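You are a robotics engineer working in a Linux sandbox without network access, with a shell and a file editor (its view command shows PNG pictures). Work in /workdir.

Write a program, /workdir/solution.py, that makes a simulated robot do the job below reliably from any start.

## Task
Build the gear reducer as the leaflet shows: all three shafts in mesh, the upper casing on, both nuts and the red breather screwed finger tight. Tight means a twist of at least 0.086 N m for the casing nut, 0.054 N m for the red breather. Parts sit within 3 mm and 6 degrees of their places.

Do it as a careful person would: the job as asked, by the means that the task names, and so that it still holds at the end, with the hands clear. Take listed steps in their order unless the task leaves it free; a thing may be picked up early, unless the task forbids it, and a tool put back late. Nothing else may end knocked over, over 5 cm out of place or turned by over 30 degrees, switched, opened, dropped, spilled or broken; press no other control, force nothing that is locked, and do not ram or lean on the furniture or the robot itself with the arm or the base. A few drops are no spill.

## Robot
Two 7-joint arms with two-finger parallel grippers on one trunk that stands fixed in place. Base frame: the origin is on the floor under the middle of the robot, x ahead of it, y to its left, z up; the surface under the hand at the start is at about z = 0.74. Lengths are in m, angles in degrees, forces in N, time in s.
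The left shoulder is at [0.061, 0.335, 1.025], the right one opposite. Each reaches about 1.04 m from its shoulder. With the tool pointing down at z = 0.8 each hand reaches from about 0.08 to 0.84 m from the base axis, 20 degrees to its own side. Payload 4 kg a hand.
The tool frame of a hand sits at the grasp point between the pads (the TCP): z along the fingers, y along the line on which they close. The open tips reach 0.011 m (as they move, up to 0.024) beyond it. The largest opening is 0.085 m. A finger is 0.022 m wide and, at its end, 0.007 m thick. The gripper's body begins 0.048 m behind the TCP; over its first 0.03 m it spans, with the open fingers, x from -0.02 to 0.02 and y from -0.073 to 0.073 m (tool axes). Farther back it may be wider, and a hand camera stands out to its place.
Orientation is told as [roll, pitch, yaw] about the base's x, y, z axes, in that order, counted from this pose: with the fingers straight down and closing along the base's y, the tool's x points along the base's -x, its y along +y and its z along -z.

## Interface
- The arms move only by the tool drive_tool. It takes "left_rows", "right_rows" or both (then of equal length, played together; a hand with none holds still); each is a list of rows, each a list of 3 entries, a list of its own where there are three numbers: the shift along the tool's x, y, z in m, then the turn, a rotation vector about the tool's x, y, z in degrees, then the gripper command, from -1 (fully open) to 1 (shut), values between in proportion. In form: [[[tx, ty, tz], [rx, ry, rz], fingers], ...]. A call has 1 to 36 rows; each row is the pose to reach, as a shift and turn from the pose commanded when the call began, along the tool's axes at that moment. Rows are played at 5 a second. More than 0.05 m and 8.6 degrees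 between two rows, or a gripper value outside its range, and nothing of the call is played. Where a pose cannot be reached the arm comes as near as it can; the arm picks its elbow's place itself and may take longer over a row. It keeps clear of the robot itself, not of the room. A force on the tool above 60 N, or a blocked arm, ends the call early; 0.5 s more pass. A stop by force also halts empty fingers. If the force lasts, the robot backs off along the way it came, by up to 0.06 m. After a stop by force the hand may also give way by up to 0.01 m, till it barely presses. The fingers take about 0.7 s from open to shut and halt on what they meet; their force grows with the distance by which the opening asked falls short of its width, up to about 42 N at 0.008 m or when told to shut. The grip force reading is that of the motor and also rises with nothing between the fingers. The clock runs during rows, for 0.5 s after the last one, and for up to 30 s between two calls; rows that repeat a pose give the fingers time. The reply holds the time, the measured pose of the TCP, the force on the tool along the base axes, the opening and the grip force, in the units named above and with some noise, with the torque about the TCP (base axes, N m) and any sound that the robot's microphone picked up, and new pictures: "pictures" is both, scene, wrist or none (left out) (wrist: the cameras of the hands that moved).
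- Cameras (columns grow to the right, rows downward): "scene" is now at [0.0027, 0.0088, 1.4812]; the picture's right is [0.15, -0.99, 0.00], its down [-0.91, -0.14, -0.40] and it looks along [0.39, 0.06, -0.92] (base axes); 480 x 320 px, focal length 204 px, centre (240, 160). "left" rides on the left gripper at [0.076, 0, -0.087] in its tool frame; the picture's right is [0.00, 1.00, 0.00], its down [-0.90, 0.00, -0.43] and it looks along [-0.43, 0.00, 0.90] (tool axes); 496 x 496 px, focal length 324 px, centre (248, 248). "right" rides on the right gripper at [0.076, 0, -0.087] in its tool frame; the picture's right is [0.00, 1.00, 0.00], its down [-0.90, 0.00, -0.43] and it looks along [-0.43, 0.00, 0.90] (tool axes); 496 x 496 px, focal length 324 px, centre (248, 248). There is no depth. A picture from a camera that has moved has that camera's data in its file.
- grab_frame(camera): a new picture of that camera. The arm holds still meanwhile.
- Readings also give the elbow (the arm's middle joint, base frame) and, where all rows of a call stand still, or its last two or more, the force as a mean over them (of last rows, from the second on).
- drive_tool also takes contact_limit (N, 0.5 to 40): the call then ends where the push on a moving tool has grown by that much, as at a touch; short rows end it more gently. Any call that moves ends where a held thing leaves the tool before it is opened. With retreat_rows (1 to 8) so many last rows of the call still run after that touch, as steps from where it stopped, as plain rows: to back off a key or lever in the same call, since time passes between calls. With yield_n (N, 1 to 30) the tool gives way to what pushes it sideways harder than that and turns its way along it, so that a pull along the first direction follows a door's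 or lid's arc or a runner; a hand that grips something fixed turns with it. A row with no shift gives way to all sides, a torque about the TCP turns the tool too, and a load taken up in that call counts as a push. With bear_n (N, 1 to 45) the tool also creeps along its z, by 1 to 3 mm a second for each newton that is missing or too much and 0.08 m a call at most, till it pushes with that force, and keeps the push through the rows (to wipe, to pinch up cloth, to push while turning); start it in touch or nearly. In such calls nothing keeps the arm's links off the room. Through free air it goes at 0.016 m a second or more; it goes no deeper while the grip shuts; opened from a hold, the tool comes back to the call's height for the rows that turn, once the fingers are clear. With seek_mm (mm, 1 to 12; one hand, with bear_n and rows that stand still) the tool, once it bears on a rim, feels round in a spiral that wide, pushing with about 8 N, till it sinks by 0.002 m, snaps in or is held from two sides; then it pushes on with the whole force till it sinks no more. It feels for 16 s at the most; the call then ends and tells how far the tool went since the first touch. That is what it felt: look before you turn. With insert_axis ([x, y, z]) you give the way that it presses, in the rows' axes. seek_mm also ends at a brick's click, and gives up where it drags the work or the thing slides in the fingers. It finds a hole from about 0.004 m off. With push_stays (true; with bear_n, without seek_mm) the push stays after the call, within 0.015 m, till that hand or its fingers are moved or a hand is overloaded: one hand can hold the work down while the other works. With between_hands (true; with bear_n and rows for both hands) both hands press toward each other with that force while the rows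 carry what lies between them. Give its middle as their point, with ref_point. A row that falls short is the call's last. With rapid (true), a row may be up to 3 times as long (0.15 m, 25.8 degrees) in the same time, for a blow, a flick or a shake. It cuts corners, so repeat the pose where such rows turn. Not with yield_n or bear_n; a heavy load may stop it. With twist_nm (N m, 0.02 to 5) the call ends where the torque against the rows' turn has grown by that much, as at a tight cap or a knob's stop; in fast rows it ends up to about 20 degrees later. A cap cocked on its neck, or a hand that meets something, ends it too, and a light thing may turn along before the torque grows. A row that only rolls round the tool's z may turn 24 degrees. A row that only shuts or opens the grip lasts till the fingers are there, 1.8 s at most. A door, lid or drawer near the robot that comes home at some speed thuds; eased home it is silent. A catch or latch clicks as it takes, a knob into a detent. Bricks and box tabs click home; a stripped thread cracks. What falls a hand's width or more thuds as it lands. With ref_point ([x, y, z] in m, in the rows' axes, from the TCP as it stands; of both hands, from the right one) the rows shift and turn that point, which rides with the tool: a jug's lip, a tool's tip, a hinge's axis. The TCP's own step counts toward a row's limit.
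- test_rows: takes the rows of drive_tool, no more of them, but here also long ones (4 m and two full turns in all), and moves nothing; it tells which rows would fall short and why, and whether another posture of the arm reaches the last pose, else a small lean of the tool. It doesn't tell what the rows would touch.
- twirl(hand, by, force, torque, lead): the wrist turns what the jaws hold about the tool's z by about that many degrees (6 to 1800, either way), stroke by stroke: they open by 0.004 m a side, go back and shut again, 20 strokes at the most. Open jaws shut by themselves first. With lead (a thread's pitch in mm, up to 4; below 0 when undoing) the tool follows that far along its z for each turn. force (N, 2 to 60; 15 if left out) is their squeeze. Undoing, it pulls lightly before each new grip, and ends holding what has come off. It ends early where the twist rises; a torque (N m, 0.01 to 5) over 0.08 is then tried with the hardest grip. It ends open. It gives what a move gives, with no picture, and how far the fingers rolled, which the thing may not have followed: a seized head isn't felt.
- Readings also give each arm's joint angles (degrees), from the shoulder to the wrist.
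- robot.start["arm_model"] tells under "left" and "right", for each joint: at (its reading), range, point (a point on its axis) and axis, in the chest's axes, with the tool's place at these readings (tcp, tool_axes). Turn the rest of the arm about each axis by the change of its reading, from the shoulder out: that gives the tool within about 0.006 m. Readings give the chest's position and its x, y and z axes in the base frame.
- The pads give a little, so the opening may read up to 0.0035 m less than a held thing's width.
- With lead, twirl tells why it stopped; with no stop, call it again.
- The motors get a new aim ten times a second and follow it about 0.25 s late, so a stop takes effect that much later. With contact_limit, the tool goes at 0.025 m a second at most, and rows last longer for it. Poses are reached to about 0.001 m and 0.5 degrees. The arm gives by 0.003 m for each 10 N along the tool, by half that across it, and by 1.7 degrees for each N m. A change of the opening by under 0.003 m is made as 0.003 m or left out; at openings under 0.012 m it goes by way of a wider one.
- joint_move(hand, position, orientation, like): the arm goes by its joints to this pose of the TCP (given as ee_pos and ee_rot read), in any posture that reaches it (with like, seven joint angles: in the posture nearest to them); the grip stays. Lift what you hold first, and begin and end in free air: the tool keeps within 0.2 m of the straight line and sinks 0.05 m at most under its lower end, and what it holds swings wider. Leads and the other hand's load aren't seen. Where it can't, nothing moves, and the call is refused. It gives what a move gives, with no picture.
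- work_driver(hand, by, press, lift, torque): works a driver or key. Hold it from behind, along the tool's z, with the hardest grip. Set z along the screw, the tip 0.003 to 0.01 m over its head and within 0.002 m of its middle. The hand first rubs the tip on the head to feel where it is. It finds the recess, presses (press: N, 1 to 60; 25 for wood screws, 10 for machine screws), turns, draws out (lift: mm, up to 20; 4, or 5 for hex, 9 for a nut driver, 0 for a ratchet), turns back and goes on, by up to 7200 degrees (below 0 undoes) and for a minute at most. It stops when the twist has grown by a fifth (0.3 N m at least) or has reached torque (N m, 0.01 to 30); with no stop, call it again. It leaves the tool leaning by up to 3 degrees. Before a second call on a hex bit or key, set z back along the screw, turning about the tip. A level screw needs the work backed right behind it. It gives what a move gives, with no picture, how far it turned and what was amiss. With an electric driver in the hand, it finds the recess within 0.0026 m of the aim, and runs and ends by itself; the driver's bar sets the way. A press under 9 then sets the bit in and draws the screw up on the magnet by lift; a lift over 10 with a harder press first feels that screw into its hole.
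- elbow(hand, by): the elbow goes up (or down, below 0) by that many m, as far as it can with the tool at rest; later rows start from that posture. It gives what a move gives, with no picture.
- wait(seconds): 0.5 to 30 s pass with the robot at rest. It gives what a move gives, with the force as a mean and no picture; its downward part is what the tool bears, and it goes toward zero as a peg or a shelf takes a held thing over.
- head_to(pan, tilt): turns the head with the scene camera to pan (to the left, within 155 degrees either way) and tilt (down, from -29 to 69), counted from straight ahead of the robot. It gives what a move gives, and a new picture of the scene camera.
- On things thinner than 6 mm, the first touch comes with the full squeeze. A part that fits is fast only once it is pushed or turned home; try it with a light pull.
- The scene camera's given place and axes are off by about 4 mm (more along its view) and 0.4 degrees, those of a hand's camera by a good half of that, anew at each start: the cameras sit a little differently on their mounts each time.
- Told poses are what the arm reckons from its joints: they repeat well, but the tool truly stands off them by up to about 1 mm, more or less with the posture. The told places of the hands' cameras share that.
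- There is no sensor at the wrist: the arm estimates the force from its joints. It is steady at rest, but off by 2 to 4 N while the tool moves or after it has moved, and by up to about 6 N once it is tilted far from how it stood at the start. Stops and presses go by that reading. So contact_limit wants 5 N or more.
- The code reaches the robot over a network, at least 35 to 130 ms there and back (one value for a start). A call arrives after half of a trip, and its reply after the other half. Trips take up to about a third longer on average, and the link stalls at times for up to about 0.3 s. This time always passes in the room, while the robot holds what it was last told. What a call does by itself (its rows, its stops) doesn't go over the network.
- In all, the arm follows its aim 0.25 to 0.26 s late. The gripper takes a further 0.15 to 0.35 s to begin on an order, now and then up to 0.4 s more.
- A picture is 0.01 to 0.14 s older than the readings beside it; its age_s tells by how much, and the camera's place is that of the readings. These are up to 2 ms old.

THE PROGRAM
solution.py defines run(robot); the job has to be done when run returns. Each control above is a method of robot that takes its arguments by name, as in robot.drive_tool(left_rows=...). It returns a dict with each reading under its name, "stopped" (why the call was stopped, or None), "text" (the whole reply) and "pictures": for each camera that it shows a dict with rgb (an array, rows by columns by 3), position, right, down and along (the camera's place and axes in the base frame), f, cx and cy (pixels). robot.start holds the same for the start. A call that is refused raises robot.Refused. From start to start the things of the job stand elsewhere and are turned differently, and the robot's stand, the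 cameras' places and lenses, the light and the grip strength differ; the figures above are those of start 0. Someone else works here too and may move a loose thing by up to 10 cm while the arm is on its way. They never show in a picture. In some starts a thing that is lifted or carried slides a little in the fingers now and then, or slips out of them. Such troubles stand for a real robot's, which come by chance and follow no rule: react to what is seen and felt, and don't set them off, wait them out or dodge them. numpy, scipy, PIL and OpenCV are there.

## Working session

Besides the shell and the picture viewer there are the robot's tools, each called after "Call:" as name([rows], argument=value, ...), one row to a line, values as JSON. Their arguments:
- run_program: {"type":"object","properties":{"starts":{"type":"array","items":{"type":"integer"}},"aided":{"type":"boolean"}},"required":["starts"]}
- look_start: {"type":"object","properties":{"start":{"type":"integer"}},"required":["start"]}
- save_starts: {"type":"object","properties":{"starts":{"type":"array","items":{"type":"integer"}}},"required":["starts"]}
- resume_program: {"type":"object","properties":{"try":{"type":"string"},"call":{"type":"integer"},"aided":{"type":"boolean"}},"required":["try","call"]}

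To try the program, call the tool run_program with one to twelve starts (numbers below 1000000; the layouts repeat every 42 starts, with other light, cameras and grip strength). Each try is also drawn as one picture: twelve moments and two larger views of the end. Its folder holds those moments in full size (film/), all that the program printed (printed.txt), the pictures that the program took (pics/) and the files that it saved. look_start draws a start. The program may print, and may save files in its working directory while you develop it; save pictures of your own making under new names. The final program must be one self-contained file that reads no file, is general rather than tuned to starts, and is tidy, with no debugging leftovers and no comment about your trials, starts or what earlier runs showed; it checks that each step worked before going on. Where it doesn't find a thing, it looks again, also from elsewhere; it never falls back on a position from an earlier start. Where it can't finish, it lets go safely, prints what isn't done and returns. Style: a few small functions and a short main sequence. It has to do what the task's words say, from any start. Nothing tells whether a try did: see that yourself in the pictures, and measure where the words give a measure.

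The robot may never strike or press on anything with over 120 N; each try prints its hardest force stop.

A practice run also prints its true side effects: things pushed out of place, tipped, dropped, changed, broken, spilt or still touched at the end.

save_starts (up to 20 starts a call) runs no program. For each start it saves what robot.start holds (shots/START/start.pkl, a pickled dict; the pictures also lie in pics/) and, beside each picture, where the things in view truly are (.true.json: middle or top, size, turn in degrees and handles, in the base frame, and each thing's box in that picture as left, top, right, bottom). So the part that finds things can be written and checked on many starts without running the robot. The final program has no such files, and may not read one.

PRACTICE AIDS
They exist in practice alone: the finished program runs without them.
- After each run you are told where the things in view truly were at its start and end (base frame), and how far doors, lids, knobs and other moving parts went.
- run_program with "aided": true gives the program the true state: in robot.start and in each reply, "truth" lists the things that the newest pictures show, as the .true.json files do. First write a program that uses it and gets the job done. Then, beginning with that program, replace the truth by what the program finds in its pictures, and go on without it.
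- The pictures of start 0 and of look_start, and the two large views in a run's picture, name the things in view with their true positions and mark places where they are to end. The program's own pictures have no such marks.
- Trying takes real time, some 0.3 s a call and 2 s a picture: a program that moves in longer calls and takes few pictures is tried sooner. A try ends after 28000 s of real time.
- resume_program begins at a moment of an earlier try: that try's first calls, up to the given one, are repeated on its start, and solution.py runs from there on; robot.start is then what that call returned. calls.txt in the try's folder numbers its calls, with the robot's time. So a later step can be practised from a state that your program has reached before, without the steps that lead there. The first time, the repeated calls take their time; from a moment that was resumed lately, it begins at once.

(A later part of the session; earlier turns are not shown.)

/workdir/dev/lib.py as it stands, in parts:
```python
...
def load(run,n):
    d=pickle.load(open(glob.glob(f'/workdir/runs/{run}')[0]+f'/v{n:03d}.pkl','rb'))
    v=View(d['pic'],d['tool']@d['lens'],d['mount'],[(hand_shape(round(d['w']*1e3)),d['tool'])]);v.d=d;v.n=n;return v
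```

```bash
cd /workdir && cat dev/hooks.py dev/build.py dev/ed.py dev/s.py dev/l.sh dev/vm.py dev/lib.py dev/reg.py; ls runs; free -m; nproc; df -h . | tail -1
```

```text
import pickle, time, os
LOG = {'n': 0, 'calls': 0, 'step': 0, 'skip': 0}
def _f(v, k=1e3, d=1): return np.round(np.asarray(v) * k, d).tolist()
def note(*a):
    with open('log.txt', 'a') as f: print('#', *a, file=f)
def _p(T): return 'None' if T is None else f"{_f(T[:3,3])} z{_f(T[:3,2],1,3)} x{_f(T[:3,0],1,3)}"
class _Proxy:
    def __init__(s, r): s.r = r; s.start = r.start; s.Refused = r.Refused
    def __getattr__(s, name):
        fn = getattr(s.r, name)
        def w(**k):
            LOG['calls'] += 1; LOG['last'] = name + ' ' + ' '.join(f'{a}={len(b) if a.endswith("rows") else b}' for a, b in k.items() if a not in ('like', 'position', 'orientation')).replace('left_rows=', '').replace('right_rows=', '')
            r = fn(**k)
            if name == 'head_to':
                pickle.dump(dict(pic=r['pictures']['scene'], truth=r.get('truth')), open(f"s{LOG['calls']:03d}.pkl", 'wb'))
            return r
        return w
_pic = Arm.picture
def _picture(self):
    v = _pic(self); LOG['n'] += 1; v.n = LOG['n']
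    pickle.dump(dict(pic={k: x for k, x in self.reply['pictures'][self.side].items()}, tool=self.T, lens=self.lens, mount=self.mount, w=self.width, side=self.side, truth=self.reply.get('truth'),
                     parts=[p.T for p in _parts(LOG['job'])], load=self.load and (self.load.part.name, self.load.held)), open(f"v{v.n:03d}.pkl", 'wb'))
    note('view', v.n)
    return v
Arm.picture = _picture
_read = Arm.read
def _rd(self, reply):
    _read(self, reply)
    with open('log.txt', 'a') as f:
        print(f"{LOG['calls']} {reply['clock']:.1f} {self.side[0]} {LOG.get('last','').replace('drive_tool','D')} p{_f(self.T[:3,3])} r{reply[self.side+'_ee_rot']} F{self.force.tolist()} M{reply[self.side+'_wrist_torque']} w{self.width*1e3:.1f} g{reply[self.side+'_grip_force']} q{_f(self.joints,1/DEG,0)} {('STOP ' + reply['stopped'][:200]) if reply.get('stopped') else ''} {reply.get('fingers rolled', '')} {' '.join(l for l in reply['text'].split(chr(10)) if 'sound' in l or 'heard' in l or 'short' in l)}".replace(', ', ' '), file=f)
Arm.read = _rd
def _trace(name, show):
    fn = globals()[name]
    def w(*a, **k):
        t = time.process_time()
        try: r = fn(*a, **k)
        except Failed as e:
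            note(name, 'FAILED', e); raise
        note(name, show(r, *a, **k), f'[{time.process_time()-t:.1f}s]'); return r
    globals()[name] = w
def _parts(job): return [job.leaflet, job.lower, *job.loose]
def _name(shape): return next((k for k, v in globals().items() if v is shape and k.isupper()), '?')
_refine = refine
def refine(shape, T, views, *a, **k):
    r = _refine(shape, T, views, *a, **k)
    import sys
    by = sys._getframe(1).f_code.co_name
    if by not in ('find', 'lock_on', '<listcomp>'):
        note(by, _name(shape), f"v{[getattr(v,'n',0) for v in views][:6]} {_p(r[0])} moved {_f(r[0][:3,3]-T[:3,3])} {_f(rotvec(r[0][:3,:3]@T[:3,:3].T),1/DEG)} s{_f(r[1][:6],1,2)}")
    return r
_lock = lock_on
def lock_on(part, T, views, *a, **k):
    r = _lock(part, T, views, *a, **k)
    import sys
    by = sys._getframe(1).f_code.co_name
    if by not in ('find', '<listcomp>'):
        note(by, part.name, f"v{[getattr(v,'n',0) for v in views]} {_p(r[0])} moved {_f(r[0][:3,3]-T[:3,3])} s{_f(r[1],1,2)}")
    return r
_trace('find', lambda r, part, *a: f"{part.name} {_p(r)}")
_trace('find_leaflet', lambda r, *a: _p(r))
_trace('relay', lambda r, job, part, *a: part.name)
_trace('fit_mounts', lambda r, *a: f"{[_f(m[:3,3],d=2)+_f(rotvec(m[:3,:3]),1/DEG,2) for m in r[2]]} {_p(r[1])} s{r[0]:.2f}")
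_trace('carry', lambda r, *a: '')
_best = best_plan
def best_plan(job, part, *a, **k):
    r = _best(job, part, *a, **k)
    import sys
    if sys._getframe(1).f_code.co_name in ('fetch', 'screw_on') or (r and a[0] is part.T):
        note('plan', f"{part.name} " + (f"{r[0].side} grip {_p(r[1].T)} to {_p(r[2])}" if r else 'none'))
    return r
_Job = Job
def Job(robot):
    if not globals().get('RESUME'):
        job = LOG['job'] = _Job(robot); LOG['start'] = robot.start
        return job
    st = pickle.load(open(RESUME, 'rb'))
    robot.start = LOG['start'] = st['start']
    job = LOG['job'] = _Job(robot); LOG['step'] = st['step']; LOG['again'] = st['again']; LOG['calls'] = st['calls']; LOG['n'] = st['n']
    for p, (T, f) in zip(_parts(job), st['parts']): p.T, p.fitted = T, f
    job.spots, job.surveys = st['spots'], st['surveys']
    now = robot.wait(seconds=0.5)
    for a, (m, o, l) in zip(job.arms, st['arms']):
        a.mount, a.opening = m, o; a.read(now)
        if l: a.load = Load(_parts(job)[l[0]], l[1], Grip(l[2], l[3]))
    return job
_attempt = attempt
def attempt(job, step, part, again):
    LOG['step'] += 1
    if globals().get('STOP') and STOP(job): raise SystemExit
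    note('STEP', LOG['step'], part.name)
    t = time.process_time(); r = _attempt(job, step, part, again or LOG.pop('again', False))
    note('DONE' if r else 'ENDED', LOG['step'], 'call', LOG['calls'], f'cpu {time.process_time()-t:.0f}')
    pickle.dump(dict(start=LOG['start'], step=LOG['step'], calls=LOG['calls'], n=LOG['n'], parts=[(p.T, p.fitted) for p in _parts(job)], spots=job.spots, surveys=job.surveys, again=not r,
                     arms=[(a.mount, a.opening, a.load and (_parts(job).index(a.load.part), a.load.held, a.load.grip.T, a.load.grip.width)) for a in job.arms]), open(f"state{LOG['step']}.pkl", 'wb'))
    return r
_run = run
def run(robot):
    try: _run(_Proxy(robot))
    except SystemExit: pass
import sys,glob
parts=sorted(glob.glob('/workdir/src/*.py'))+sys.argv[1:]
open('/workdir/solution.py','w').write('\n'.join(open(f).read().rstrip('\n')+'\n' for f in parts))
def sub(p, a, b):
    p='/workdir/src/'+p+'.py' if '/' not in p else p
    s=open(p).read(); assert s.count(a)==1, (p, a, s.count(a)); open(p,'w').write(s.replace(a,b))
def func(p, name, new):
    """replace top-level def/class `name` (or 'Class.method') by new text"""
    import ast
    p='/workdir/src/'+p+'.py'
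    s=open(p).read(); body=ast.parse(s).body
    for n in name.split('.'):
        node=next(x for x in body if getattr(x,'name',None)==n); body=getattr(node,'body',[])
    L=s.split('\n'); a=min([node.lineno]+[d.lineno for d in node.decorator_list])-1
    if new.strip(): L[a:node.end_lineno]=new.strip('\n').split('\n')
    else: L[a:node.end_lineno+(1 if '.' in name else 2)]=[]
    open(p,'w').write('\n'.join(L))
import sys,glob,re
# summary of runs: python3 dev/s.py 016 [pattern]
pat=sys.argv[2] if len(sys.argv)>2 else r'MISHAP|GIVEN|relay|seated|short|pull|touch|FAILED|plan .* none'
for d in sorted(glob.glob(f'/workdir/runs/{sys.argv[1]}*')):
    print('==',d.split('/')[-1])
    line=''
    for l in open(d+'/log.txt'):
        if not l.startswith('#'): call=l.split()[0]; continue
        l=l[2:].strip()
        if l.startswith('STEP'):
            if line: print(line)
            line=f'{l[5:]}@{call}:'
        elif re.search(pat,l):
            l=re.sub(r'(-?\d+\.\d)\d+',r'\1',l)
            if l.startswith('seated'): l=l.split(' z')[0]
            line+=' | '+l[:90]+(f' @{call}' if 'MISHAP' in l else '')
    print(line)
#!/bin/bash
# dev/l.sh RUN from to : log lines of calls
awk -v a=$2 -v b=$3 '!/^#/{c=$1} c>=a && c<=b' runs/$1/log.txt | grep -v '^# view' | sed -E 's/ M\[[^]]*\]//; s/pictures=wrist/pic/; s/contact_limit/cl/' | cut -c1-${4:-200}
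import sys,glob,pickle,cv2,numpy as np
run=glob.glob('/workdir/runs/'+sys.argv[1]+'*')[0];cols=int(sys.argv[2]);sc=float(sys.argv[3]);crop=None;ims=[]
for a in sys.argv[4:]:
    if a.startswith('c'): crop=list(map(int,a[1:].split(',')));continue
    lo,hi=(a.split('-')*2)[:2] if '-' not in a else a.split('-')
    for n in range(int(lo),int(hi)+1):
        try: im=pickle.load(open(f'{run}/v{n:03d}.pkl','rb'))['pic']['rgb'][:,:,::-1].copy()
        except FileNotFoundError: continue
        if crop: im=im[crop[1]:crop[3],crop[0]:crop[2]]
        im=cv2.resize(im,None,fx=sc,fy=sc,interpolation=cv2.INTER_CUBIC if sc>1 else cv2.INTER_AREA)
        cv2.putText(im,str(n),(3,16),0,0.6,(0,255,255),2);ims.append(im)
h=max(i.shape[0] for i in ims);w=max(i.shape[1] for i in ims)
ims=[cv2.copyMakeBorder(i,0,h-i.shape[0],0,w-i.shape[1],0) for i in ims]
while len(ims)%cols: ims.append(ims[0]*0)
cv2.imwrite('/workdir/dev/m.png',np.vstack([np.hstack(ims[i:i+cols]) for i in range(0,len(ims),cols)]))
import glob,pickle,json,time
for _f in sorted(glob.glob('/workdir/src/*.py')): exec(compile(open(_f).read(),_f,'exec'))
def draw(v,items,sc=3,pad=12,size=None,gamma=1):
    U=[]
    for sh,T in items:
        i=v.edges_of(sh,T,[it for it in items if it[1] is not T]);U.append(v.pixels(place(T,sh.points[i])))
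    U=np.vstack(U) if U else np.zeros((0,2))
    if len(U) and pad is not None: lo=np.maximum(U.min(0)-pad,0).astype(int);hi=np.minimum(U.max(0)+pad,v.size).astype(int)
    else: lo=np.zeros(2,int);hi=v.size
    if size: sc=size/max(hi-lo)
    im=cv2.resize(v.rgb[lo[1]:hi[1],lo[0]:hi[0],::-1],None,fx=sc,fy=sc,interpolation=cv2.INTER_CUBIC)
    if gamma!=1: im=(255*(im/255.)**gamma).astype(np.uint8)
    for u in ((U-lo+0.5)*sc-0.5): cv2.circle(im,tuple((u*8).astype(int)),6,(255,0,255),-1,cv2.LINE_AA,3)
    return im
def tile(ims,cols,out='dev/m.png'):
    h=max(i.shape[0] for i in ims);w=max(i.shape[1] for i in ims)
    ims=[cv2.copyMakeBorder(i,0,h-i.shape[0],0,w-i.shape[1],0) for i in ims]
    while len(ims)%cols: ims.append(ims[0]*0)
    cv2.imwrite(out,np.vstack([np.hstack(ims[i:i+cols]) for i in range(0,len(ims),cols)]))
class Fake:
    def __init__(s,n): s.start=pickle.load(open(f'/workdir/shots/{n}/start.pkl','rb'))
def load(run,n):
    d=pickle.load(open(glob.glob(f'/workdir/runs/{run}')[0]+f'/v{n:03d}.pkl','rb'))
    v=View(d['pic'],d['tool']@d['lens'],d['mount'],[(hand_shape(round(d['w']*1e3)),d['tool'])]);v.d=d;v.n=n;return v
import sys
exec(open('/workdir/dev/lib.py').read())
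_find=find
for run in sys.argv[1:]:
    d=f'/workdir/runs/{run}'
    st=pickle.load(open(d+'/state1.pkl','rb'))
    V=[load(run,n) for n in range(1,19)]
    for v in V: v.mount=st['arms'][v.d['side']=='right'][0]
    class R: start=st['start']
    job=Job(R); job.leaflet.T,job.lower.T=st['parts'][0][0],st['parts'][1][0]
    t=time.time(); take_stock(job,V); out=[]
    for p,(T,f) in zip(job.loose,st['parts'][2:]):
        if p.T is None: out.append(p.name+' NONE'); continue
        ref=[U for q,(U,_) in zip(job.loose,st['parts'][2:]) if q.shape is p.shape and U is not None]
        U=min(ref,key=lambda U:gap(U,p.T)[0])
        near=clearest(V,p.shape,p.T,job.obstacles(p))
        s=refine(p.shape,p.T,near,sigmas=(1,),others=job.obstacles(p))[1].mean()
        out.append(f"{p.name.split()[0]} {gap(U,p.T)[0]*1e3:.0f}mm {norm(swing(U[:3,2],p.T[:3,2]))/DEG:.0f}d s{s:.2f}")
    print(run,f'{time.time()-t:.0f}s',' | '.join(out),flush=True)
002_start1
004_start0
005_start0
006_start0
007_start20
007_start3
007_start7
008_start0
009_start0
010_start0
011_start0
012_start0
012_start1
012_start2
012_start3
012_start4
012_start5
012_start6
012_start7
012_start8
012_start9
013_start10
013_start11
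013_start12
013_start13
013_start14
013_start15
013_start16
013_start17
013_start18
013_start19
014_start20
014_start21
014_start22
014_start23
014_start24
014_start25
014_start26
014_start27
014_start28
014_start29
015_start0
016_start1
016_start12
016_start25
016_start28
016_start3
016_start6
017_start11
017_start13
017_start19
017_start2
017_start3
017_start4
017_start5
017_start8
               total        used        free      shared  buff/cache   available
Mem:            3984         355        3647          13         209        3628
Swap:              0           0           0
2
/dev/vda        252G  5.0G   77G   7% /
```

```bash
cd /workdir && python3 dev/s.py 017 2>&1 | cut -c1-220 | head -150
```

```text
== 017_start11
1 lower casing@0:
== 017_start13
1 lower casing@0:
2 output shaft@66: | short 0.3 | seated [0.2, -0.1, -0.2]
3 countershaft@90: | short 0.1 | seated [0.1, -0.1, -0.2] | seated [-0.3, 0.1, 0.5]
4 pinion shaft@113: | short -0.0 | seated [0.4, 0.5, -0.2] | seated [0.1, -0.2, 0.4] | seated [-0.3, 0.3, 0.2]
5 upper casing@137: | short 0.4 | seated [0.8, -0.1, -0.4]
6 casing nut@159: | touch -0.8 | pull 6.0 | seated [-0.2, -0.3, -0.1]
7 casing nut@192: | touch -0.7 | pull 6.0 | seated [-0.5, 0.6, -0.1]
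8 red breather@227: | short 1.3 | touch -1.6 | pull 6.0 | seated [0.5, 0.0, 0.7]
== 017_start19
1 lower casing@0:
2 output shaft@66: | carry FAILED the left arm: stopped in row 8 (left hand): the held thing left the tool | MISHAP the left arm: stopped in row 8 (left hand): the held thing left the tool @79
3 output shaft@79: | MISHAP the output shaft is not where it was @164
4 output shaft@164: | MISHAP the output shaft has shifted in the fingers @256
5 output shaft@256: | MISHAP the output shaft has shifted in the fingers @355
6 output shaft@355: | MISHAP the output shaft was not found @440
7 output shaft@440: | MISHAP the output shaft is not where it was @523
8 output shaft@523: | MISHAP the output shaft is not where it was @569
== 017_start2
1 lower casing@0:
2 output shaft@65: | short 0.4 | seated [0.3, -0.8, 0.3]
3 countershaft@88: | short 0.4 | seated [-0.3, 0.7, 0.2] | seated [-0.3, -0.4, -0.2]
4 pinion shaft@112: | short 0.0 | seated [0.2, 0.5, 0.4] | seated [-0.3, -0.9, -0.5] | seated [-0.2, 0.1, 0.1]
5 upper casing@134: | short 0.2 | seated [0.8, 0.4, -0.5]
6 casing nut@157: | touch -1.0 | pull 6.0 | seated [0.1, -0.4, -1.2]
7 casing nut@188: | touch -0.0 | pull 6.6 | seated [-0.6, -0.1, -0.1]
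8 red breather@220: | short 0.7 | touch -0.0 | pull 6.0 | seated [0.4, -0.3, -0.5]
== 017_start3
1 lower casing@0:
== 017_start4
1 lower casing@0:
2 output shaft@66: | short 0.2 | seated [0.0, -0.1, -0.4]
3 countershaft@89: | short 0.2 | seated [-0.1, 0.3, -0.5] | seated [-0.1, -0.2, 0.3]
4 pinion shaft@112: | short -0.1 | seated [0.1, 0.3, -0.5] | seated [-0.2, -0.4, 0.5] | seated [-0.2, 0.2, 0.9]
5 upper casing@134: | short 0.3 | seated [0.0, -0.3, 0.1]
6 casing nut@157: | touch -1.0 | pull 6.0 | seated [-0.2, -0.6, -0.2]
7 casing nut@189: | touch -1.0 | pull 6.0 | seated [-0.0, 0.3, -0.2]
8 red breather@220: | short 1.1 | touch -0.1 | pull 5.9 | seated [0.0, -0.6, 0.7]
== 017_start5
1 lower casing@0:
== 017_start8
1 lower casing@0:
2 output shaft@65: | short 0.2 | seated [-0.0, 0.1, 0.1]
3 countershaft@90: | short 0.0 | seated [0.1, -0.2, -0.1] | seated [-0.2, 0.4, 0.5]
4 pinion shaft@115: | short 0.4 | seated [0.3, 0.3, -0.1] | seated [0.0, 0.0, 0.4] | seated [-0.1, 0.3, 0.7]
5 upper casing@139: | short 0.5 | seated [0.2, -0.4, 0.2]
6 casing nut@162: | touch -0.9 | pull 6.0 | MISHAP the casing nut does not get tight @195
7 casing nut@195: | seated [0.0, -0.4, -0.3]
8 casing nut@255: | touch -1.2 | pull 6.0 | seated [-0.2, 0.2, -0.1]
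9 red breather@285: | plan red breather none | carry FAILED the right arm: stopped in row 19 (right hand): the held thing left the tool | relay FAILED the right arm: stopped in row 19 (right hand): the held thing left th
10 red breather@303: | short 1.0 | carry FAILED the right arm: stopped in row 22 (right hand): the held thing left the tool | MISHAP the right arm: stopped in row 22 (right hand): the held thing left the tool @380
11 red breather@380: | MISHAP the right arm: it fell short @434
12 red breather@434: | MISHAP the right arm: it fell short @488
13 red breather@488: | short 0.9 | touch -0.7 | pull 6.0 | seated [0.1, -0.5, 0.7]
```

```bash
cd /workdir && dev/l.sh 017_start8 176 200 330; echo; dev/l.sh 017_start8 268 282 330
```

```text
176 486.0 l D 21 p[428.1 -121.2 780.7] r[0.2 0.1 134.7] F[1.0 2.0 -0.7] w16.8 g42.6 q[63.0 54.0 25.0 76.0 -24.0 55.0 12.0]   
177 491.0 l D 21 p[529.2 -108.7 872.6] r[0.2 0.1 -155.5] F[1.7 0.4 -1.4] w16.8 g43.0 q[58.0 58.0 42.0 54.0 -35.0 79.0 -50.0]   
# carry  [7.3s]
178 492.0 l D 1 pic p[529.1 -108.7 872.5] r[0.2 0.1 -155.5] F[1.8 0.4 -1.4] w16.8 g43.0 q[58.0 58.0 42.0 54.0 -35.0 79.0 -50.0]   
# check_load NUT v[62] [530.3, -108.1, 850.1] z[-0.003, 0.003, 1.0] x[-0.91, -0.415, -0.001] moved [1.9, 0.7, -0.0] [-0.0, 0.2, 0.1] s[0.47]
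# check_load NUT v[62] [528.8, -108.8, 847.6] z[-0.009, -0.001, 1.0] x[-0.906, -0.422, -0.008] moved [0.4, -0.0, -2.6] [0.2, -0.2, 0.6] s[0.5]
# true_up UPPER v[62] [529.6, -8.3, 794.0] z[0.0, -0.0, 1.0] x[0.003, -1.0, -0.0] moved [0.3, 0.6, 0.0] [0.0, 0.0, -0.0] s[0.61]
179 493.9 l D 5 p[529.7 -108.2 859.1] r[0.2 0.1 -155.5] F[1.6 1.5 -0.1] w16.8 g42.5 q[58.0 58.0 41.0 55.0 -35.0 77.0 -49.0]   
180 495.8 l D 6 cl=7 p[529.5 -108.0 854.0] r[0.2 0.0 -155.5] F[-1.4 2.4 4.0] w16.8 g42.5 q[58.0 59.0 41.0 55.0 -35.0 76.0 -49.0]   
# touch -0.9519506722083237
181 501.0 l D 16 bear_n=5 p[529.7 -108.4 853.2] r[0.1 0.1 54.5] F[0.5 1.9 4.3] w16.8 g43.2 q[45.0 55.0 6.0 54.0 -5.0 71.0 85.0]   
# turned -1.7519506722083467
182 503.7 l D 7 cl=6 p[529.7 -108.4 853.2] r[0.2 0.0 54.5] F[1.8 0.2 -1.1] w16.8 g42.7 q[45.0 55.0 6.0 54.0 -5.0 71.0 85.0] STOP stopped in row 7 (left hand): the force on the tool changed by as much as was asked; the commanded pose now lies on the row's line as far along as the tool got  
# pull 6.000000000000005
183 504.9 l D 2 p[529.7 -108.4 853.2] r[0.2 0.0 54.5] F[2.1 0.3 0.0] w16.8 g42.8 q[45.0 55.0 6.0 54.0 -5.0 71.0 85.0]   
184 562.5 l twirl hand=left by=720 lead=1.5 torque=0.22 force=20 p[529.4 -108.1 850.3] r[-0.1 -0.4 54.5] F[0.9 0.5 -1.7] w26.0 g0.0 q[37.0 56.0 -17.0 54.0 15.0 71.0 74.0]  720.0 
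185 563.7 l D 2 p[529.7 -107.8 850.4] r[0.0 0.1 54.5] F[0.5 -0.1 -1.2] w26.0 g0.0 q[36.0 57.0 -17.0 54.0 15.0 71.0 75.0]   
186 608.1 l twirl hand=left by=720 lead=1.5 torque=0.22 force=20 p[529.0 -108.4 852.6] r[-0.3 0.0 105.9] F[1.8 -0.4 0.5] w0.0 g34.7 q[40.0 55.0 -8.0 54.0 8.0 71.0 27.0] STOP the grip shut on nothing 360.0 
187 609.2 l D 2 p[529.0 -108.4 852.6] r[-0.3 0.0 105.9] F[1.7 -0.5 0.6] w0.0 g34.8 q[40.0 55.0 -8.0 54.0 8.0 71.0 27.0]   
188 611.5 l twirl hand=left by=720 lead=1.5 torque=0.22 force=20 p[529.0 -108.4 852.6] r[-0.3 0.0 105.9] F[1.8 -0.3 0.7] w0.0 g34.5 q[40.0 55.0 -8.0 54.0 8.0 71.0 27.0] STOP the jaws are shut and hold nothing 0.0 
189 612.7 l D 2 p[530.7 -108.2 852.4] r[0.2 -0.2 105.9] F[2.1 -0.2 -0.5] w0.0 g34.9 q[40.0 56.0 -9.0 53.0 7.0 72.0 27.0]   
190 615.0 l twirl hand=left by=720 lead=1.5 torque=0.22 force=20 p[530.5 -108.2 852.4] r[0.2 -0.2 105.9] F[2.2 -0.3 -0.8] w0.0 g34.3 q[40.0 56.0 -9.0 53.0 7.0 72.0 27.0] STOP the jaws are shut and hold nothing 0.0 
191 616.1 l D 2 p[529.6 -107.9 852.5] r[0.2 -0.2 105.9] F[1.7 0.8 -0.5] w0.0 g34.9 q[40.0 56.0 -9.0 53.0 7.0 72.0 27.0]   
192 618.4 l twirl hand=left by=720 lead=1.5 torque=0.22 force=20 p[529.7 -107.9 852.4] r[0.2 -0.2 105.9] F[1.7 0.8 -0.4] w0.0 g34.5 q[40.0 56.0 -9.0 53.0 7.0 72.0 27.0] STOP the jaws are shut and hold nothing 0.0 
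193 619.6 l D 2 p[529.5 -109.0 852.5] r[-0.2 0.5 105.9] F[1.6 0.9 -0.7] w0.0 g34.5 q[40.0 55.0 -9.0 54.0 7.0 70.0 27.0]   
194 621.9 l twirl hand=left by=720 lead=1.5 torque=0.22 force=20 p[529.4 -109.0 852.4] r[-0.2 0.4 105.9] F[1.5 0.8 -0.7] w0.0 g34.8 q[40.0 55.0 -9.0 54.0 7.0 70.0 27.0] STOP the jaws are shut and hold nothing 0.0 
195 623.0 l D 2 p[529.3 -107.9 852.4] r[0.2 -0.2 105.9] F[1.7 0.5 0.4] w0.0 g34.3 q[40.0 56.0 -9.0 53.0 7.0 72.0 27.0]   
# MISHAP the casing nut does not get tight
# ENDED 6 call 195 cpu 8
# STEP 7 casing nut
196 624.3 l wait seconds=0.5 p[529.4 -108.0 852.5] r[0.2 -0.2 105.9] F[1.9 0.6 0.3] w0.0 g34.9 q[40.0 56.0 -9.0 53.0 7.0 72.0 27.0]   
197 626.2 l D 3 p[530.3 -108.2 852.6] r[0.2 -0.2 105.9] F[1.2 -0.8 0.9] w10.7 g0.1 q[40.0 56.0 -9.0 53.0 7.0 72.0 27.0]   
198 628.0 l D 5 p[531.1 -108.1 897.7] r[0.2 -0.2 105.9] F[1.0 1.6 -0.4] w10.7 g0.1 q[40.0 54.0 -9.0 49.0 7.0 78.0 28.0]   
199 634.0 l D 25 p[349.9 620.7 977.6] r[-0.2 0.2 90.3] F[1.5 -0.5 -0.6] w10.7 g0.0 q[-45.0 18.0 0.0 98.0 -0.0 64.0 135.0]   
200 635.2 r wait seconds=0.5 p[349.0 -619.6 979.9] r[0.0 0.2 -89.9] F[-0.1 0.0 -1.4] w85.3 g0.2 q[-50.0 18.0 -6.0 98.0 2.0 64.0 134.0]   

268 876.8 r D 6 p[529.0 92.3 855.4] r[0.2 -0.1 -59.8] F[-1.0 -0.3 -1.4] w16.8 g42.6 q[36.0 54.0 -15.0 57.0 13.0 70.0 71.0]   
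269 878.7 r D 6 cl=7 p[529.0 92.8 850.4] r[0.4 -0.1 -59.8] F[0.3 -0.6 3.1] w16.8 g42.4 q[36.0 54.0 -15.0 58.0 13.0 69.0 71.0]   
# touch -1.203881692858233
270 883.6 r D 16 bear_n=5 p[530.7 91.2 849.7] r[0.0 0.1 150.5] F[-0.1 -1.0 4.8] w17.3 g43.0 q[49.0 54.0 18.0 58.0 -15.0 70.0 -63.0]   
# turned -1.903881692858267
271 885.8 r D 7 cl=6 p[530.7 91.3 849.7] r[0.2 0.2 150.5] F[2.7 1.7 -3.5] w17.3 g43.2 q[49.0 54.0 18.0 58.0 -15.0 70.0 -63.0]   
# pull 6.000833275471004
272 886.9 r D 2 p[530.7 91.2 849.7] r[0.1 0.2 150.0] F[2.9 2.3 -3.5] w17.3 g42.7 q[49.0 54.0 18.0 58.0 -15.0 70.0 -63.0]   
273 944.5 r twirl hand=right by=720 lead=1.5 torque=0.22 force=20 p[529.7 91.6 847.7] r[-0.3 -1.0 150.4] F[-1.8 -1.0 -2.0] w26.0 g0.0 q[46.0 54.0 10.0 58.0 -10.0 69.0 -66.0]  720.0 
274 945.7 r D 2 p[530.7 91.5 847.1] r[0.2 -0.1 150.3] F[-1.6 -0.7 -1.4] w26.0 g0.1 q[46.0 54.0 10.0 58.0 -9.0 69.0 -66.0]   
275 1003.8 r twirl hand=right by=720 lead=1.5 torque=0.22 force=20 p[530.3 92.1 845.1] r[0.9 -0.4 149.9] F[-1.2 0.0 -1.4] w26.0 g0.1 q[45.0 55.0 8.0 57.0 -7.0 70.0 -68.0]  720.0 
276 1005.0 r D 2 p[530.4 91.6 844.6] r[0.1 0.0 149.8] F[-1.8 -0.8 -1.6] w26.0 g0.1 q[45.0 54.0 8.0 58.0 -7.0 68.0 -68.0]   
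277 1044.4 r twirl hand=right by=720 lead=1.5 torque=0.22 force=20 p[529.7 91.8 843.9] r[0.4 0.2 -161.0] F[-0.8 -0.8 -1.6] w26.0 g0.1 q[41.0 54.0 -3.0 58.0 3.0 68.0 -24.0] STOP the twist at the wrist rose to the torque asked for 344.0 
278 1045.6 r D 2 p[530.8 90.8 844.0] r[-0.3 -0.1 -161.0] F[-1.2 -1.2 -1.3] w26.0 g0.1 q[40.0 54.0 -3.0 58.0 2.0 68.0 -24.0]   
279 1056.9 r twirl hand=right by=180 lead=1.5 torque=0.22 force=20 p[530.8 91.8 844.1] r[-0.4 -0.1 -163.7] F[-1.4 -1.7 -1.3] w26.0 g0.1 q[40.0 54.0 -2.0 58.0 2.0 68.0 -26.0] STOP the twist at the wrist rose to the torque asked for 2.0 
280 1058.7 r D 3 p[530.8 91.8 844.1] r[-0.4 -0.1 -163.7] F[-1.2 -1.5 -1.3] w37.2 g0.1 q[40.0 54.0 -2.0 58.0 2.0 68.0 -26.0]   
281 1060.4 r D 5 p[530.8 91.5 889.5] r[-0.4 -0.1 -163.7] F[-0.9 0.2 -2.1] w37.2 g0.0 q[40.0 52.0 -2.0 54.0 2.0 74.0 -26.0]   
282 1065.7 r D 17 p[529.0 46.4 906.7] r[0.0 35.1 -90.1] F[-1.6 -0.7 -1.0] w85.3 g0.1 q[-2.0 47.0 -44.0 89.0 -0.0 36.0 64.0]   
```

```bash
cd /workdir && dev/l.sh 017_start19 70 92 330; ls runs/017_start19 | head -30; cat runs/017_start11/printed.txt | head; ls runs/017_start11 | head -50
```

```text
70 141.6 l D 1 pic p[466.2 197.2 863.3] r[-0.1 5.2 89.9] F[0.9 -0.6 -0.2] w85.1 g0.1 q[2.0 30.0 -18.0 107.0 6.0 43.0 69.0]   
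# settle output shaft v[31, 32] [466.1, 199.6, 767.9] z[-0.471, 0.784, 0.404] x[-0.092, 0.412, -0.906] moved [-0.1, 0.1, -1.0] s[0.5, 0.53]
# plan output shaft left grip [471.4, 190.8, 791.6] z[-0.208, 0.347, -0.915] x[0.857, 0.515, 0.0] to [580.1, 5.2, 819.4] z[0.0, 0.0, -1.0] x[-0.001, 1.0, -0.0]
71 148.1 l D 22 p[480.8 175.1 833.1] r[-24.0 0.0 -149.1] F[1.2 -0.8 -0.1] w85.1 g0.0 q[42.0 48.0 25.0 83.0 -5.0 72.0 -50.0]   
72 149.1 l D 1 pic p[480.7 175.1 833.1] r[-23.9 0.0 -149.1] F[1.1 -0.7 -0.1] w85.1 g0.0 q[42.0 48.0 25.0 83.0 -5.0 72.0 -50.0]   
# reach_for OUTPUT v[33] [465.7, 198.9, 768.6] z[-0.464, 0.781, 0.419] x[-0.097, 0.425, -0.9] moved [-0.4, -0.7, 0.2] [0.8, 0.4, -0.3] s[0.66]
73 151.0 l D 3 p[480.8 175.1 833.1] r[-24.0 0.0 -149.1] F[1.1 -0.7 -0.1] w67.1 g0.0 q[42.0 48.0 25.0 83.0 -5.0 72.0 -50.0]   
74 152.1 l D 2 p[475.3 182.7 809.9] r[-24.6 -0.2 -149.1] F[0.5 -0.2 0.1] w67.1 g0.1 q[42.0 50.0 25.0 85.0 -5.0 68.0 -50.0]   
75 154.3 l D 7 cl=10 p[471.6 189.9 791.4] r[-24.6 -0.2 -149.1] F[0.5 -0.8 1.2] w67.1 g0.0 q[42.0 51.0 25.0 87.0 -5.0 65.0 -50.0]   
76 156.5 l D 3 p[471.4 190.1 791.7] r[-24.6 0.0 -149.2] F[0.9 0.1 1.4] w56.1 g38.5 q[42.0 51.0 25.0 87.0 -5.0 65.0 -50.0]   
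77 158.1 l D 4 p[471.1 190.1 805.8] r[-24.5 0.0 -149.2] F[1.5 -0.8 -4.3] w56.1 g38.9 q[42.0 50.0 25.0 87.0 -5.0 67.0 -50.0]   
78 159.1 l D 1 pic p[471.0 190.0 805.7] r[-24.5 0.0 -149.2] F[1.5 -0.8 -4.5] w56.1 g38.6 q[42.0 50.0 25.0 87.0 -5.0 67.0 -50.0]   
# check_load OUTPUT v[34] [465.4, 199.1, 782.8] z[-0.47, 0.777, 0.419] x[-0.1, 0.425, -0.9] moved [0.0, 0.3, 0.3] [0.1, 0.1, 0.4] s[0.58]
79 174.8 l D 23 p[459.6 84.9 810.2] r[-9.5 6.0 -115.6] F[-5.4 0.2 3.1] w14.7 g38.9 q[52.0 47.0 30.0 89.0 -19.0 60.0 -82.0] STOP stopped in row 8 (left hand): the held thing left the tool; the commanded pose is now the measured one  
# carry FAILED the left arm: stopped in row 8 (left hand): the held thing left the tool
# MISHAP the left arm: stopped in row 8 (left hand): the held thing left the tool
# ENDED 2 call 79 cpu 6
# STEP 3 output shaft
80 176.0 l wait seconds=0.5 p[459.6 85.0 810.3] r[-9.6 6.0 -115.5] F[-5.2 0.3 3.2] w14.7 g38.9 q[52.0 47.0 30.0 89.0 -19.0 60.0 -82.0]   
81 181.8 l D 24 p[355.7 621.3 976.8] r[-0.5 0.1 89.9] F[0.3 0.5 -5.0] w14.1 g38.5 q[-64.0 20.0 -26.0 97.0 9.0 64.0 126.0]   
82 183.0 l D 2 p[350.3 619.7 980.3] r[0.0 0.0 89.9] F[1.3 1.1 -4.7] w14.1 g39.1 q[-64.0 20.0 -26.0 98.0 9.0 65.0 126.0]   
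83 184.2 r wait seconds=0.5 p[349.8 -619.6 980.4] r[0.0 0.1 -90.1] F[0.3 -1.5 -0.3] w85.1 g0.0 q[-33.0 18.0 16.0 99.0 -6.0 65.0 141.0]   
84 189.3 l D 20 p[378.9 60.4 929.2] r[-0.3 25.0 44.7] F[-0.2 -0.2 -1.8] w84.7 g0.1 q[-7.0 36.0 -47.0 98.0 1.0 60.0 100.0]   heard: thud thud thud
85 190.2 l D 1 pic p[378.9 60.6 929.3] r[-0.3 25.0 44.7] F[-0.3 -0.2 -1.7] w84.7 g0.1 q[-7.0 36.0 -47.0 98.0 1.0 60.0 100.0]   
86 192.9 l D 9 p[559.4 60.6 929.4] r[0.2 24.8 44.9] F[-0.4 -0.2 -1.2] w84.7 g0.0 q[1.0 55.0 -41.0 57.0 8.0 84.0 104.0]   
87 193.9 l D 1 pic p[559.4 60.5 929.6] r[0.1 24.8 44.9] F[-0.3 -0.1 -1.1] w84.7 g0.1 q[1.0 55.0 -41.0 57.0 8.0 84.0 104.0]   
88 197.4 l D 12 p[719.3 68.5 929.1] r[-0.1 25.1 90.0] F[0.4 0.1 -1.2] w84.7 g0.0 q[3.0 61.0 -31.0 37.0 3.0 78.0 73.0]   
89 198.3 l D 1 pic p[719.2 68.4 928.7] r[-0.1 25.1 90.0] F[0.3 0.1 -1.3] w84.7 g0.1 q[3.0 61.0 -31.0 37.0 3.0 77.0 73.0]   
90 201.2 l D 10 p[719.7 279.3 929.1] r[-0.1 25.1 90.0] F[-0.4 0.2 -1.1] w84.7 g0.0 q[-16.0 60.0 -32.0 40.0 2.0 83.0 89.0]   
91 202.2 l D 1 pic p[719.7 279.2 929.1] r[-0.1 25.1 90.0] F[-0.4 0.3 -0.9] w84.7 g0.0 q[-16.0 60.0 -32.0 40.0 2.0 83.0 89.0]   
92 205.6 l D 12 p[560.9 271.0 929.8] r[0.2 25.0 44.9] F[1.0 1.2 -0.2] w84.7 g0.0 q[-21.0 52.0 -42.0 64.0 11.0 88.0 121.0]   
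calls.txt
film
film.png
log.txt
pics
printed.txt
s004.pkl
solution.py
state1.pkl
state2.pkl
state3.pkl
state4.pkl
state5.pkl
state6.pkl
state7.pkl
state8.pkl
v001.pkl
v002.pkl
v003.pkl
v004.pkl
v005.pkl
v006.pkl
v007.pkl
v008.pkl
v009.pkl
v010.pkl
v011.pkl
v012.pkl
v013.pkl
v014.pkl
log.txt
pics
printed.txt
s003.pkl
solution.py
v001.pkl
v002.pkl
v003.pkl
v004.pkl
v005.pkl
v006.pkl
v007.pkl
v008.pkl
v009.pkl
v010.pkl
v011.pkl
v012.pkl
v013.pkl
v014.pkl
v015.pkl
v016.pkl
v017.pkl
v018.pkl
v019.pkl
v020.pkl
v021.pkl
v022.pkl
v023.pkl
v024.pkl
v025.pkl
v026.pkl
v027.pkl
v028.pkl
v029.pkl
v030.pkl
```

```bash
cd /workdir && dev/l.sh 017_start8 296 304 250; echo ...; dev/l.sh 017_start8 372 383 250; echo ...;  dev/l.sh 017_start8 426 440 280; echo ...; dev/l.sh 017_start8 484 490 280; python3 - <<'E'
import pickle
s=pickle.load(open('/workdir/shots/0/start.pkl','rb'))
print(s['arm_model']['right']['range'])
print([k for k in s])
E
```

```text
296 1106.6 r D 1 pic p[765.9 -212.4 816.7] r[0.0 -15.0 40.9] F[-1.0 -0.4 -2.2] w85.3 g0.0 q[14.0 60.0 22.0 55.0 -33.0 58.0 -128.0]   
# reach_for BREATHER v[96] [772.8, -207.2, 749.5] z[0.747, 0.664, 0.033] x[-0.665, 0.746, 0.023] moved [1.3, 0.4, -0.1] [0.2, -0.3, 0.6] s[0.6]
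297 1109.0 r D 3 p[765.9 -212.4 816.7] r[0.0 -15.0 40.9] F[-1.0 -0.5 -2.3] w30.7 g0.1 q[14.0 60.0 22.0 55.0 -33.0 58.0 -128.0]   
298 1110.2 r D 2 p[772.3 -208.4 791.5] r[-0.1 -15.1 41.5] F[-1.1 -1.5 -3.0] w30.7 g0.1 q[14.0 63.0 22.0 54.0 -34.0 57.0 -128.0]   
299 1112.3 r D 7 cl=10 p[775.5 -204.0 771.9] r[-0.1 -15.1 41.5] F[-1.2 -0.6 -2.1] w30.7 g0.1 q[14.0 64.0 21.0 53.0 -34.0 55.0 -128.0]   
300 1114.3 r D 3 p[775.6 -204.2 772.4] r[-0.1 -15.1 41.5] F[-1.2 -0.8 -2.1] w22.0 g42.1 q[14.0 64.0 21.0 53.0 -34.0 55.0 -128.0]   
301 1115.6 r D 3 p[775.8 -204.4 786.7] r[-0.1 -15.1 41.5] F[-1.4 -0.1 -1.0] w22.0 g42.8 q[14.0 63.0 22.0 53.0 -34.0 57.0 -128.0]   
302 1116.5 r D 1 pic p[775.9 -204.3 786.6] r[-0.1 -15.1 41.5] F[-1.6 0.0 -1.1] w22.0 g42.4 q[14.0 63.0 22.0 53.0 -34.0 57.0 -128.0]   
# check_load BREATHER v[97] [773.4, -206.7, 763.8] z[0.756, 0.653, 0.027] x[-0.654, 0.756, 0.023] moved [0.3, 0.6, 0.1] [-0.2, 0.3, -0.8] s[0.54]
303 1122.3 r D 23 p[520.9 -424.0 785.0] r[-0.1 -16.7 84.0] F[0.1 -0.7 -1.8] w0.0 g34.5 q[-20.0 44.0 4.0 98.0 -26.0 46.0 -54.0] STOP stopped in row 19 (right hand): the held thing left the tool; the commanded pose is now the measured one  
# carry FAILED the right arm: stopped in row 19 (right hand): the held thing left the tool
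# relay FAILED the right arm: stopped in row 19 (right hand): the held thing left the tool
# MISHAP the right arm: stopped in row 19 (right hand): the held thing left the tool
# ENDED 9 call 303 cpu 8
# STEP 10 red breather
304 1123.5 r wait seconds=0.5 p[521.1 -423.9 785.0] r[0.0 -16.7 83.9] F[0.3 -0.4 -1.8] w0.0 g34.6 q[-20.0 44.0 4.0 98.0 -26.0 46.0 -54.0]   
...
372 1277.5 r D 1 pic p[494.6 -330.1 822.8] r[-0.3 0.0 19.9] F[-0.5 -0.4 -1.3] w85.3 g0.0 q[10.0 34.0 15.0 107.0 -12.0 40.0 -149.0]   
# reach_for BREATHER v[124] [495.5, -329.5, 751.1] z[-0.004, -0.001, 1.0] x[-0.775, 0.632, -0.002] moved [1.1, 0.9, 0.1] [0.1, -0.2, 1.0] s[0.58]
373 1280.1 r D 3 p[494.6 -330.1 822.8] r[-0.3 0.0 19.9] F[-0.5 -0.5 -1.2] w30.7 g0.1 q[10.0 34.0 15.0 107.0 -12.0 40.0 -149.0]   
374 1281.3 r D 2 p[495.2 -329.8 797.8] r[0.0 -0.2 20.8] F[-0.6 -0.2 -2.8] w30.7 g0.0 q[9.0 37.0 13.0 108.0 -14.0 36.0 -146.0]   
375 1283.4 r D 7 cl=10 p[495.2 -329.9 777.2] r[0.0 -0.2 20.8] F[-1.0 -0.5 -2.0] w30.7 g0.0 q[8.0 39.0 12.0 109.0 -15.0 33.0 -146.0]   
376 1285.1 r D 3 p[495.4 -329.8 777.5] r[0.0 -0.2 20.8] F[-1.0 -0.6 -1.4] w19.5 g43.2 q[8.0 39.0 12.0 109.0 -15.0 33.0 -146.0]   
377 1286.5 r D 3 p[495.7 -329.4 791.1] r[0.0 -0.2 20.8] F[-0.8 0.8 -1.4] w19.5 g43.0 q[9.0 38.0 13.0 108.0 -14.0 35.0 -146.0]   
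378 1287.4 r D 1 pic p[495.5 -329.5 790.8] r[0.0 -0.2 20.8] F[-0.6 0.7 -1.5] w19.5 g42.3 q[9.0 38.0 13.0 108.0 -14.0 35.0 -146.0]   
# check_load BREATHER v[125] [496.3, -329.2, 764.5] z[-0.016, -0.005, 1.0] x[-0.781, 0.625, -0.009] moved [0.6, 0.1, 0.1] [0.2, -0.7, 0.5] s[0.49]
379 1300.5 r D 21 p[446.7 -154.3 797.5] r[0.0 0.1 178.4] F[-0.9 -1.2 -2.8] w19.5 g43.0 q[5.0 40.0 -29.0 109.0 30.0 39.0 -53.0]   
380 1305.4 r D 28 p[455.2 -23.6 867.2] r[0.1 0.2 -63.3] F[-0.9 -1.7 -1.4] w0.0 g34.2 q[5.0 52.0 -61.0 89.0 48.0 68.0 41.0] STOP stopped in row 22 (right hand): the held thing left the tool; the commanded pose is now the measured one  
# carry FAILED the right arm: stopped in row 22 (right hand): the held thing left the tool
# MISHAP the right arm: stopped in row 22 (right hand): the held thing left the tool
# ENDED 10 call 380 cpu 23
# STEP 11 red breather
381 1306.6 r wait seconds=0.5 p[455.0 -23.3 867.6] r[0.0 0.1 -63.3] F[-0.2 -1.7 -1.7] w0.0 g34.6 q[5.0 52.0 -61.0 89.0 48.0 68.0 41.0]   
382 1311.7 r D 21 p[350.4 -620.9 978.2] r[0.1 -0.1 -90.1] F[-1.2 -0.7 -1.1] w0.0 g34.5 q[-92.0 42.0 -81.0 97.0 42.0 79.0 94.0]   
383 1316.7 r joint_move hand=right p[350.0 -619.6 980.0] r[-0.2 0.2 -89.9] F[-2.2 0.4 -1.1] w0.0 g34.3 q[-37.0 18.0 10.0 98.0 -4.0 65.0 139.0]   
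...
426 1414.1 r D 14 p[350.2 -620.5 979.6] r[-0.1 0.0 -90.0] F[0.4 0.7 -3.5] w85.3 g0.0 q[-35.0 18.0 14.0 98.0 -4.0 64.0 140.0]   
427 1419.3 l D 22 p[426.4 14.0 840.4] r[2.9 -4.7 -44.0] F[1.5 0.8 -1.2] w84.8 g0.0 q[24.0 38.0 -28.0 100.0 30.0 44.0 156.0]   
428 1420.2 l D 1 pic p[426.5 14.2 840.7] r[2.9 -4.8 -43.9] F[1.6 0.8 -1.0] w84.8 g0.1 q[24.0 38.0 -28.0 100.0 30.0 44.0 156.0]   
429 1425.8 l D 22 p[432.7 12.5 842.0] r[-5.5 10.9 112.1] F[1.2 0.6 0.7] w84.8 g0.0 q[48.0 32.0 12.0 108.0 -13.0 29.0 39.0]   
430 1427.6 l D 5 p[433.4 12.3 842.2] r[-0.8 12.8 134.9] F[1.1 1.1 0.2] w84.8 g0.1 q[52.0 32.0 17.0 109.0 -20.0 29.0 23.0]   
431 1428.5 l D 1 pic p[433.4 12.2 842.3] r[-0.8 12.8 134.9] F[1.1 1.2 0.3] w84.8 g0.1 q[52.0 32.0 17.0 109.0 -20.0 29.0 23.0]   
# settle red breather v[146, 147] [442.2, 5.5, 749.4] z[-0.994, 0.055, 0.098] x[-0.056, -0.998, -0.012] moved [0.2, 0.2, 0.0] s[0.61, 0.56]
# plan red breather right grip [417.2, 6.8, 769.4] z[0.601, -0.033, -0.799] x[-0.797, 0.044, -0.602] to [494.3, -313.0, 778.4] z[0.007, -0.736, -0.677] x[0.006, -0.677, 0.736]
432 1434.1 l D 22 p[350.0 620.4 979.4] r[0.2 0.1 90.0] F[1.8 0.5 -0.2] w84.8 g0.0 q[-26.0 18.0 26.0 99.0 -9.0 65.0 144.0]   
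433 1439.6 r D 23 p[414.3 -267.5 909.0] r[-18.4 9.8 114.3] F[-1.7 0.1 -1.3] w85.3 g0.1 q[53.0 8.0 42.0 134.0 -2.0 19.0 -74.0]   
434 1443.4 r D 20 p[385.2 -66.0 865.7] r[-18.3 -27.6 32.9] F[-0.9 -1.0 -0.9] w85.3 g0.0 q[104.0 37.0 63.0 131.0 -33.0 12.0 -173.0]   right hand out of reach approached as far as the arm can: row 13 (row 13: the arm would meet the robot's body; short by 0.008 m and 4.0 degrees)
# MISHAP the right arm: it fell short
# ENDED 11 call 434 cpu 17
# STEP 12 red breather
435 1444.7 r wait seconds=0.5 p[385.2 -66.3 865.8] r[-18.3 -27.6 33.0] F[-0.9 -1.0 -0.9] w85.3 g0.0 q[104.0 37.0 63.0 131.0 -33.0 12.0 -173.0]   
436 1450.3 r D 24 p[402.4 -434.7 940.4] r[2.2 11.2 -172.5] F[-1.6 -0.6 -2.1] w85.3 g0.1 q[-10.0 7.0 11.0 122.0 -7.0 40.0 33.0]   
437 1453.8 r D 14 p[348.7 -619.6 981.3] r[0.2 -0.1 -90.3] F[-1.8 -0.1 -2.3] w85.3 g0.1 q[-39.0 17.0 9.0 99.0 -3.0 64.0 138.0]   
438 1455.1 l wait seconds=0.5 p[350.0 620.2 979.5] r[0.2 0.0 90.0] F[0.8 0.7 -0.2] w84.8 g0.0 q[-26.0 18.0 26.0 99.0 -9.0 65.0 144.0]   
439 1460.0 l D 20 p[380.7 61.4 929.0] r[-0.3 25.1 44.8] F[0.6 2.3 -1.5] w84.8 g0.0 q[18.0 28.0 -6.0 99.0 -23.0 64.0 123.0]   
440 1460.9 l D 1 pic p[380.9 61.6 929.1] r[-0.3 25.1 44.8] F[0.8 2.3 -1.4] w84.8 g0.0 q[18.0 28.0 -6.0 99.0 -23.0 64.0 123.0]   
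...
484 1566.9 l D 5 p[433.2 12.3 842.9] r[-0.7 12.9 135.2] F[1.0 0.3 0.1] w84.8 g0.1 q[56.0 32.0 22.0 109.0 -26.0 30.0 28.0]   
485 1567.8 l D 1 pic p[433.3 12.3 843.0] r[-0.7 12.9 135.1] F[1.2 0.5 0.2] w84.8 g0.1 q[56.0 32.0 22.0 109.0 -26.0 30.0 28.0]   
# settle red breather v[168, 169] [442.2, 5.7, 749.5] z[-0.996, 0.045, 0.078] x[-0.091, -0.482, -0.872] moved [0.1, 0.4, -0.0] s[0.62, 0.56]
# plan red breather right grip [417.2, 6.8, 769.3] z[0.601, -0.027, -0.799] x[-0.798, 0.036, -0.602] to [494.3, -312.5, 778.1] z[0.012, -0.749, -0.663] x[0.011, -0.662, 0.749]
486 1573.5 l D 22 p[350.7 620.7 979.1] r[-0.2 0.1 89.8] F[0.8 0.5 -0.3] w84.8 g0.1 q[-21.0 19.0 32.0 99.0 -11.0 65.0 147.0]   
487 1578.9 r D 23 p[414.2 -267.8 908.1] r[-18.5 9.8 114.6] F[-1.6 -0.4 -1.9] w85.3 g0.0 q[52.0 8.0 41.0 134.0 -2.0 19.0 -74.0]   
488 1582.3 r D 20 p[385.3 -74.2 867.2] r[-20.3 -25.9 37.3] F[-0.6 -1.1 -2.2] w85.3 g0.0 q[104.0 37.0 65.0 132.0 -37.0 12.0 -163.0]   right hand out of reach approached as far as the arm can: row 13 (row 13: the arm would meet the robot's body; short by 0.017 m and 7.0 degrees)
# MISHAP the right arm: it fell short
# ENDED 12 call 488 cpu 17
# STEP 13 red breather
489 1583.5 r wait seconds=0.5 p[385.2 -74.4 867.3] r[-20.2 -25.9 37.3] F[-0.6 -1.2 -2.1] w85.3 g0.1 q[104.0 37.0 65.0 132.0 -37.0 12.0 -163.0]   
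490 1588.9 r D 23 p[403.9 -433.3 937.1] r[1.5 11.3 -173.9] F[-1.7 -1.3 -1.7] w85.3 g0.1 q[-11.0 8.0 10.0 122.0 -8.0 40.0 33.0]   
[[-175.0, 175.0], [-126.0, 126.0], [-175.0, 175.0], [2.0, 145.0], [-175.0, 175.0], [-117.0, 117.0], [-175.0, 175.0]]
['stopped', 'text', 'clock', 'left_ee_pos', 'left_ee_rot', 'left_wrist_force', 'left_wrist_torque', 'left_width', 'left_grip_force', 'left_joint angles', 'left_elbow', 'right_ee_pos', 'right_ee_rot', 'right_wrist_force', 'right_wrist_torque', 'right_width', 'right_grip_force', 'right_joint angles', 'right_elbow', 'chest position', 'chest axes', 'head pan, tilt', 'pictures', 'arm_model']
```

```bash
cd /workdir && python3 dev/vm.py 017_start8 4 0.7 19-30
```

```text
(no output)
```

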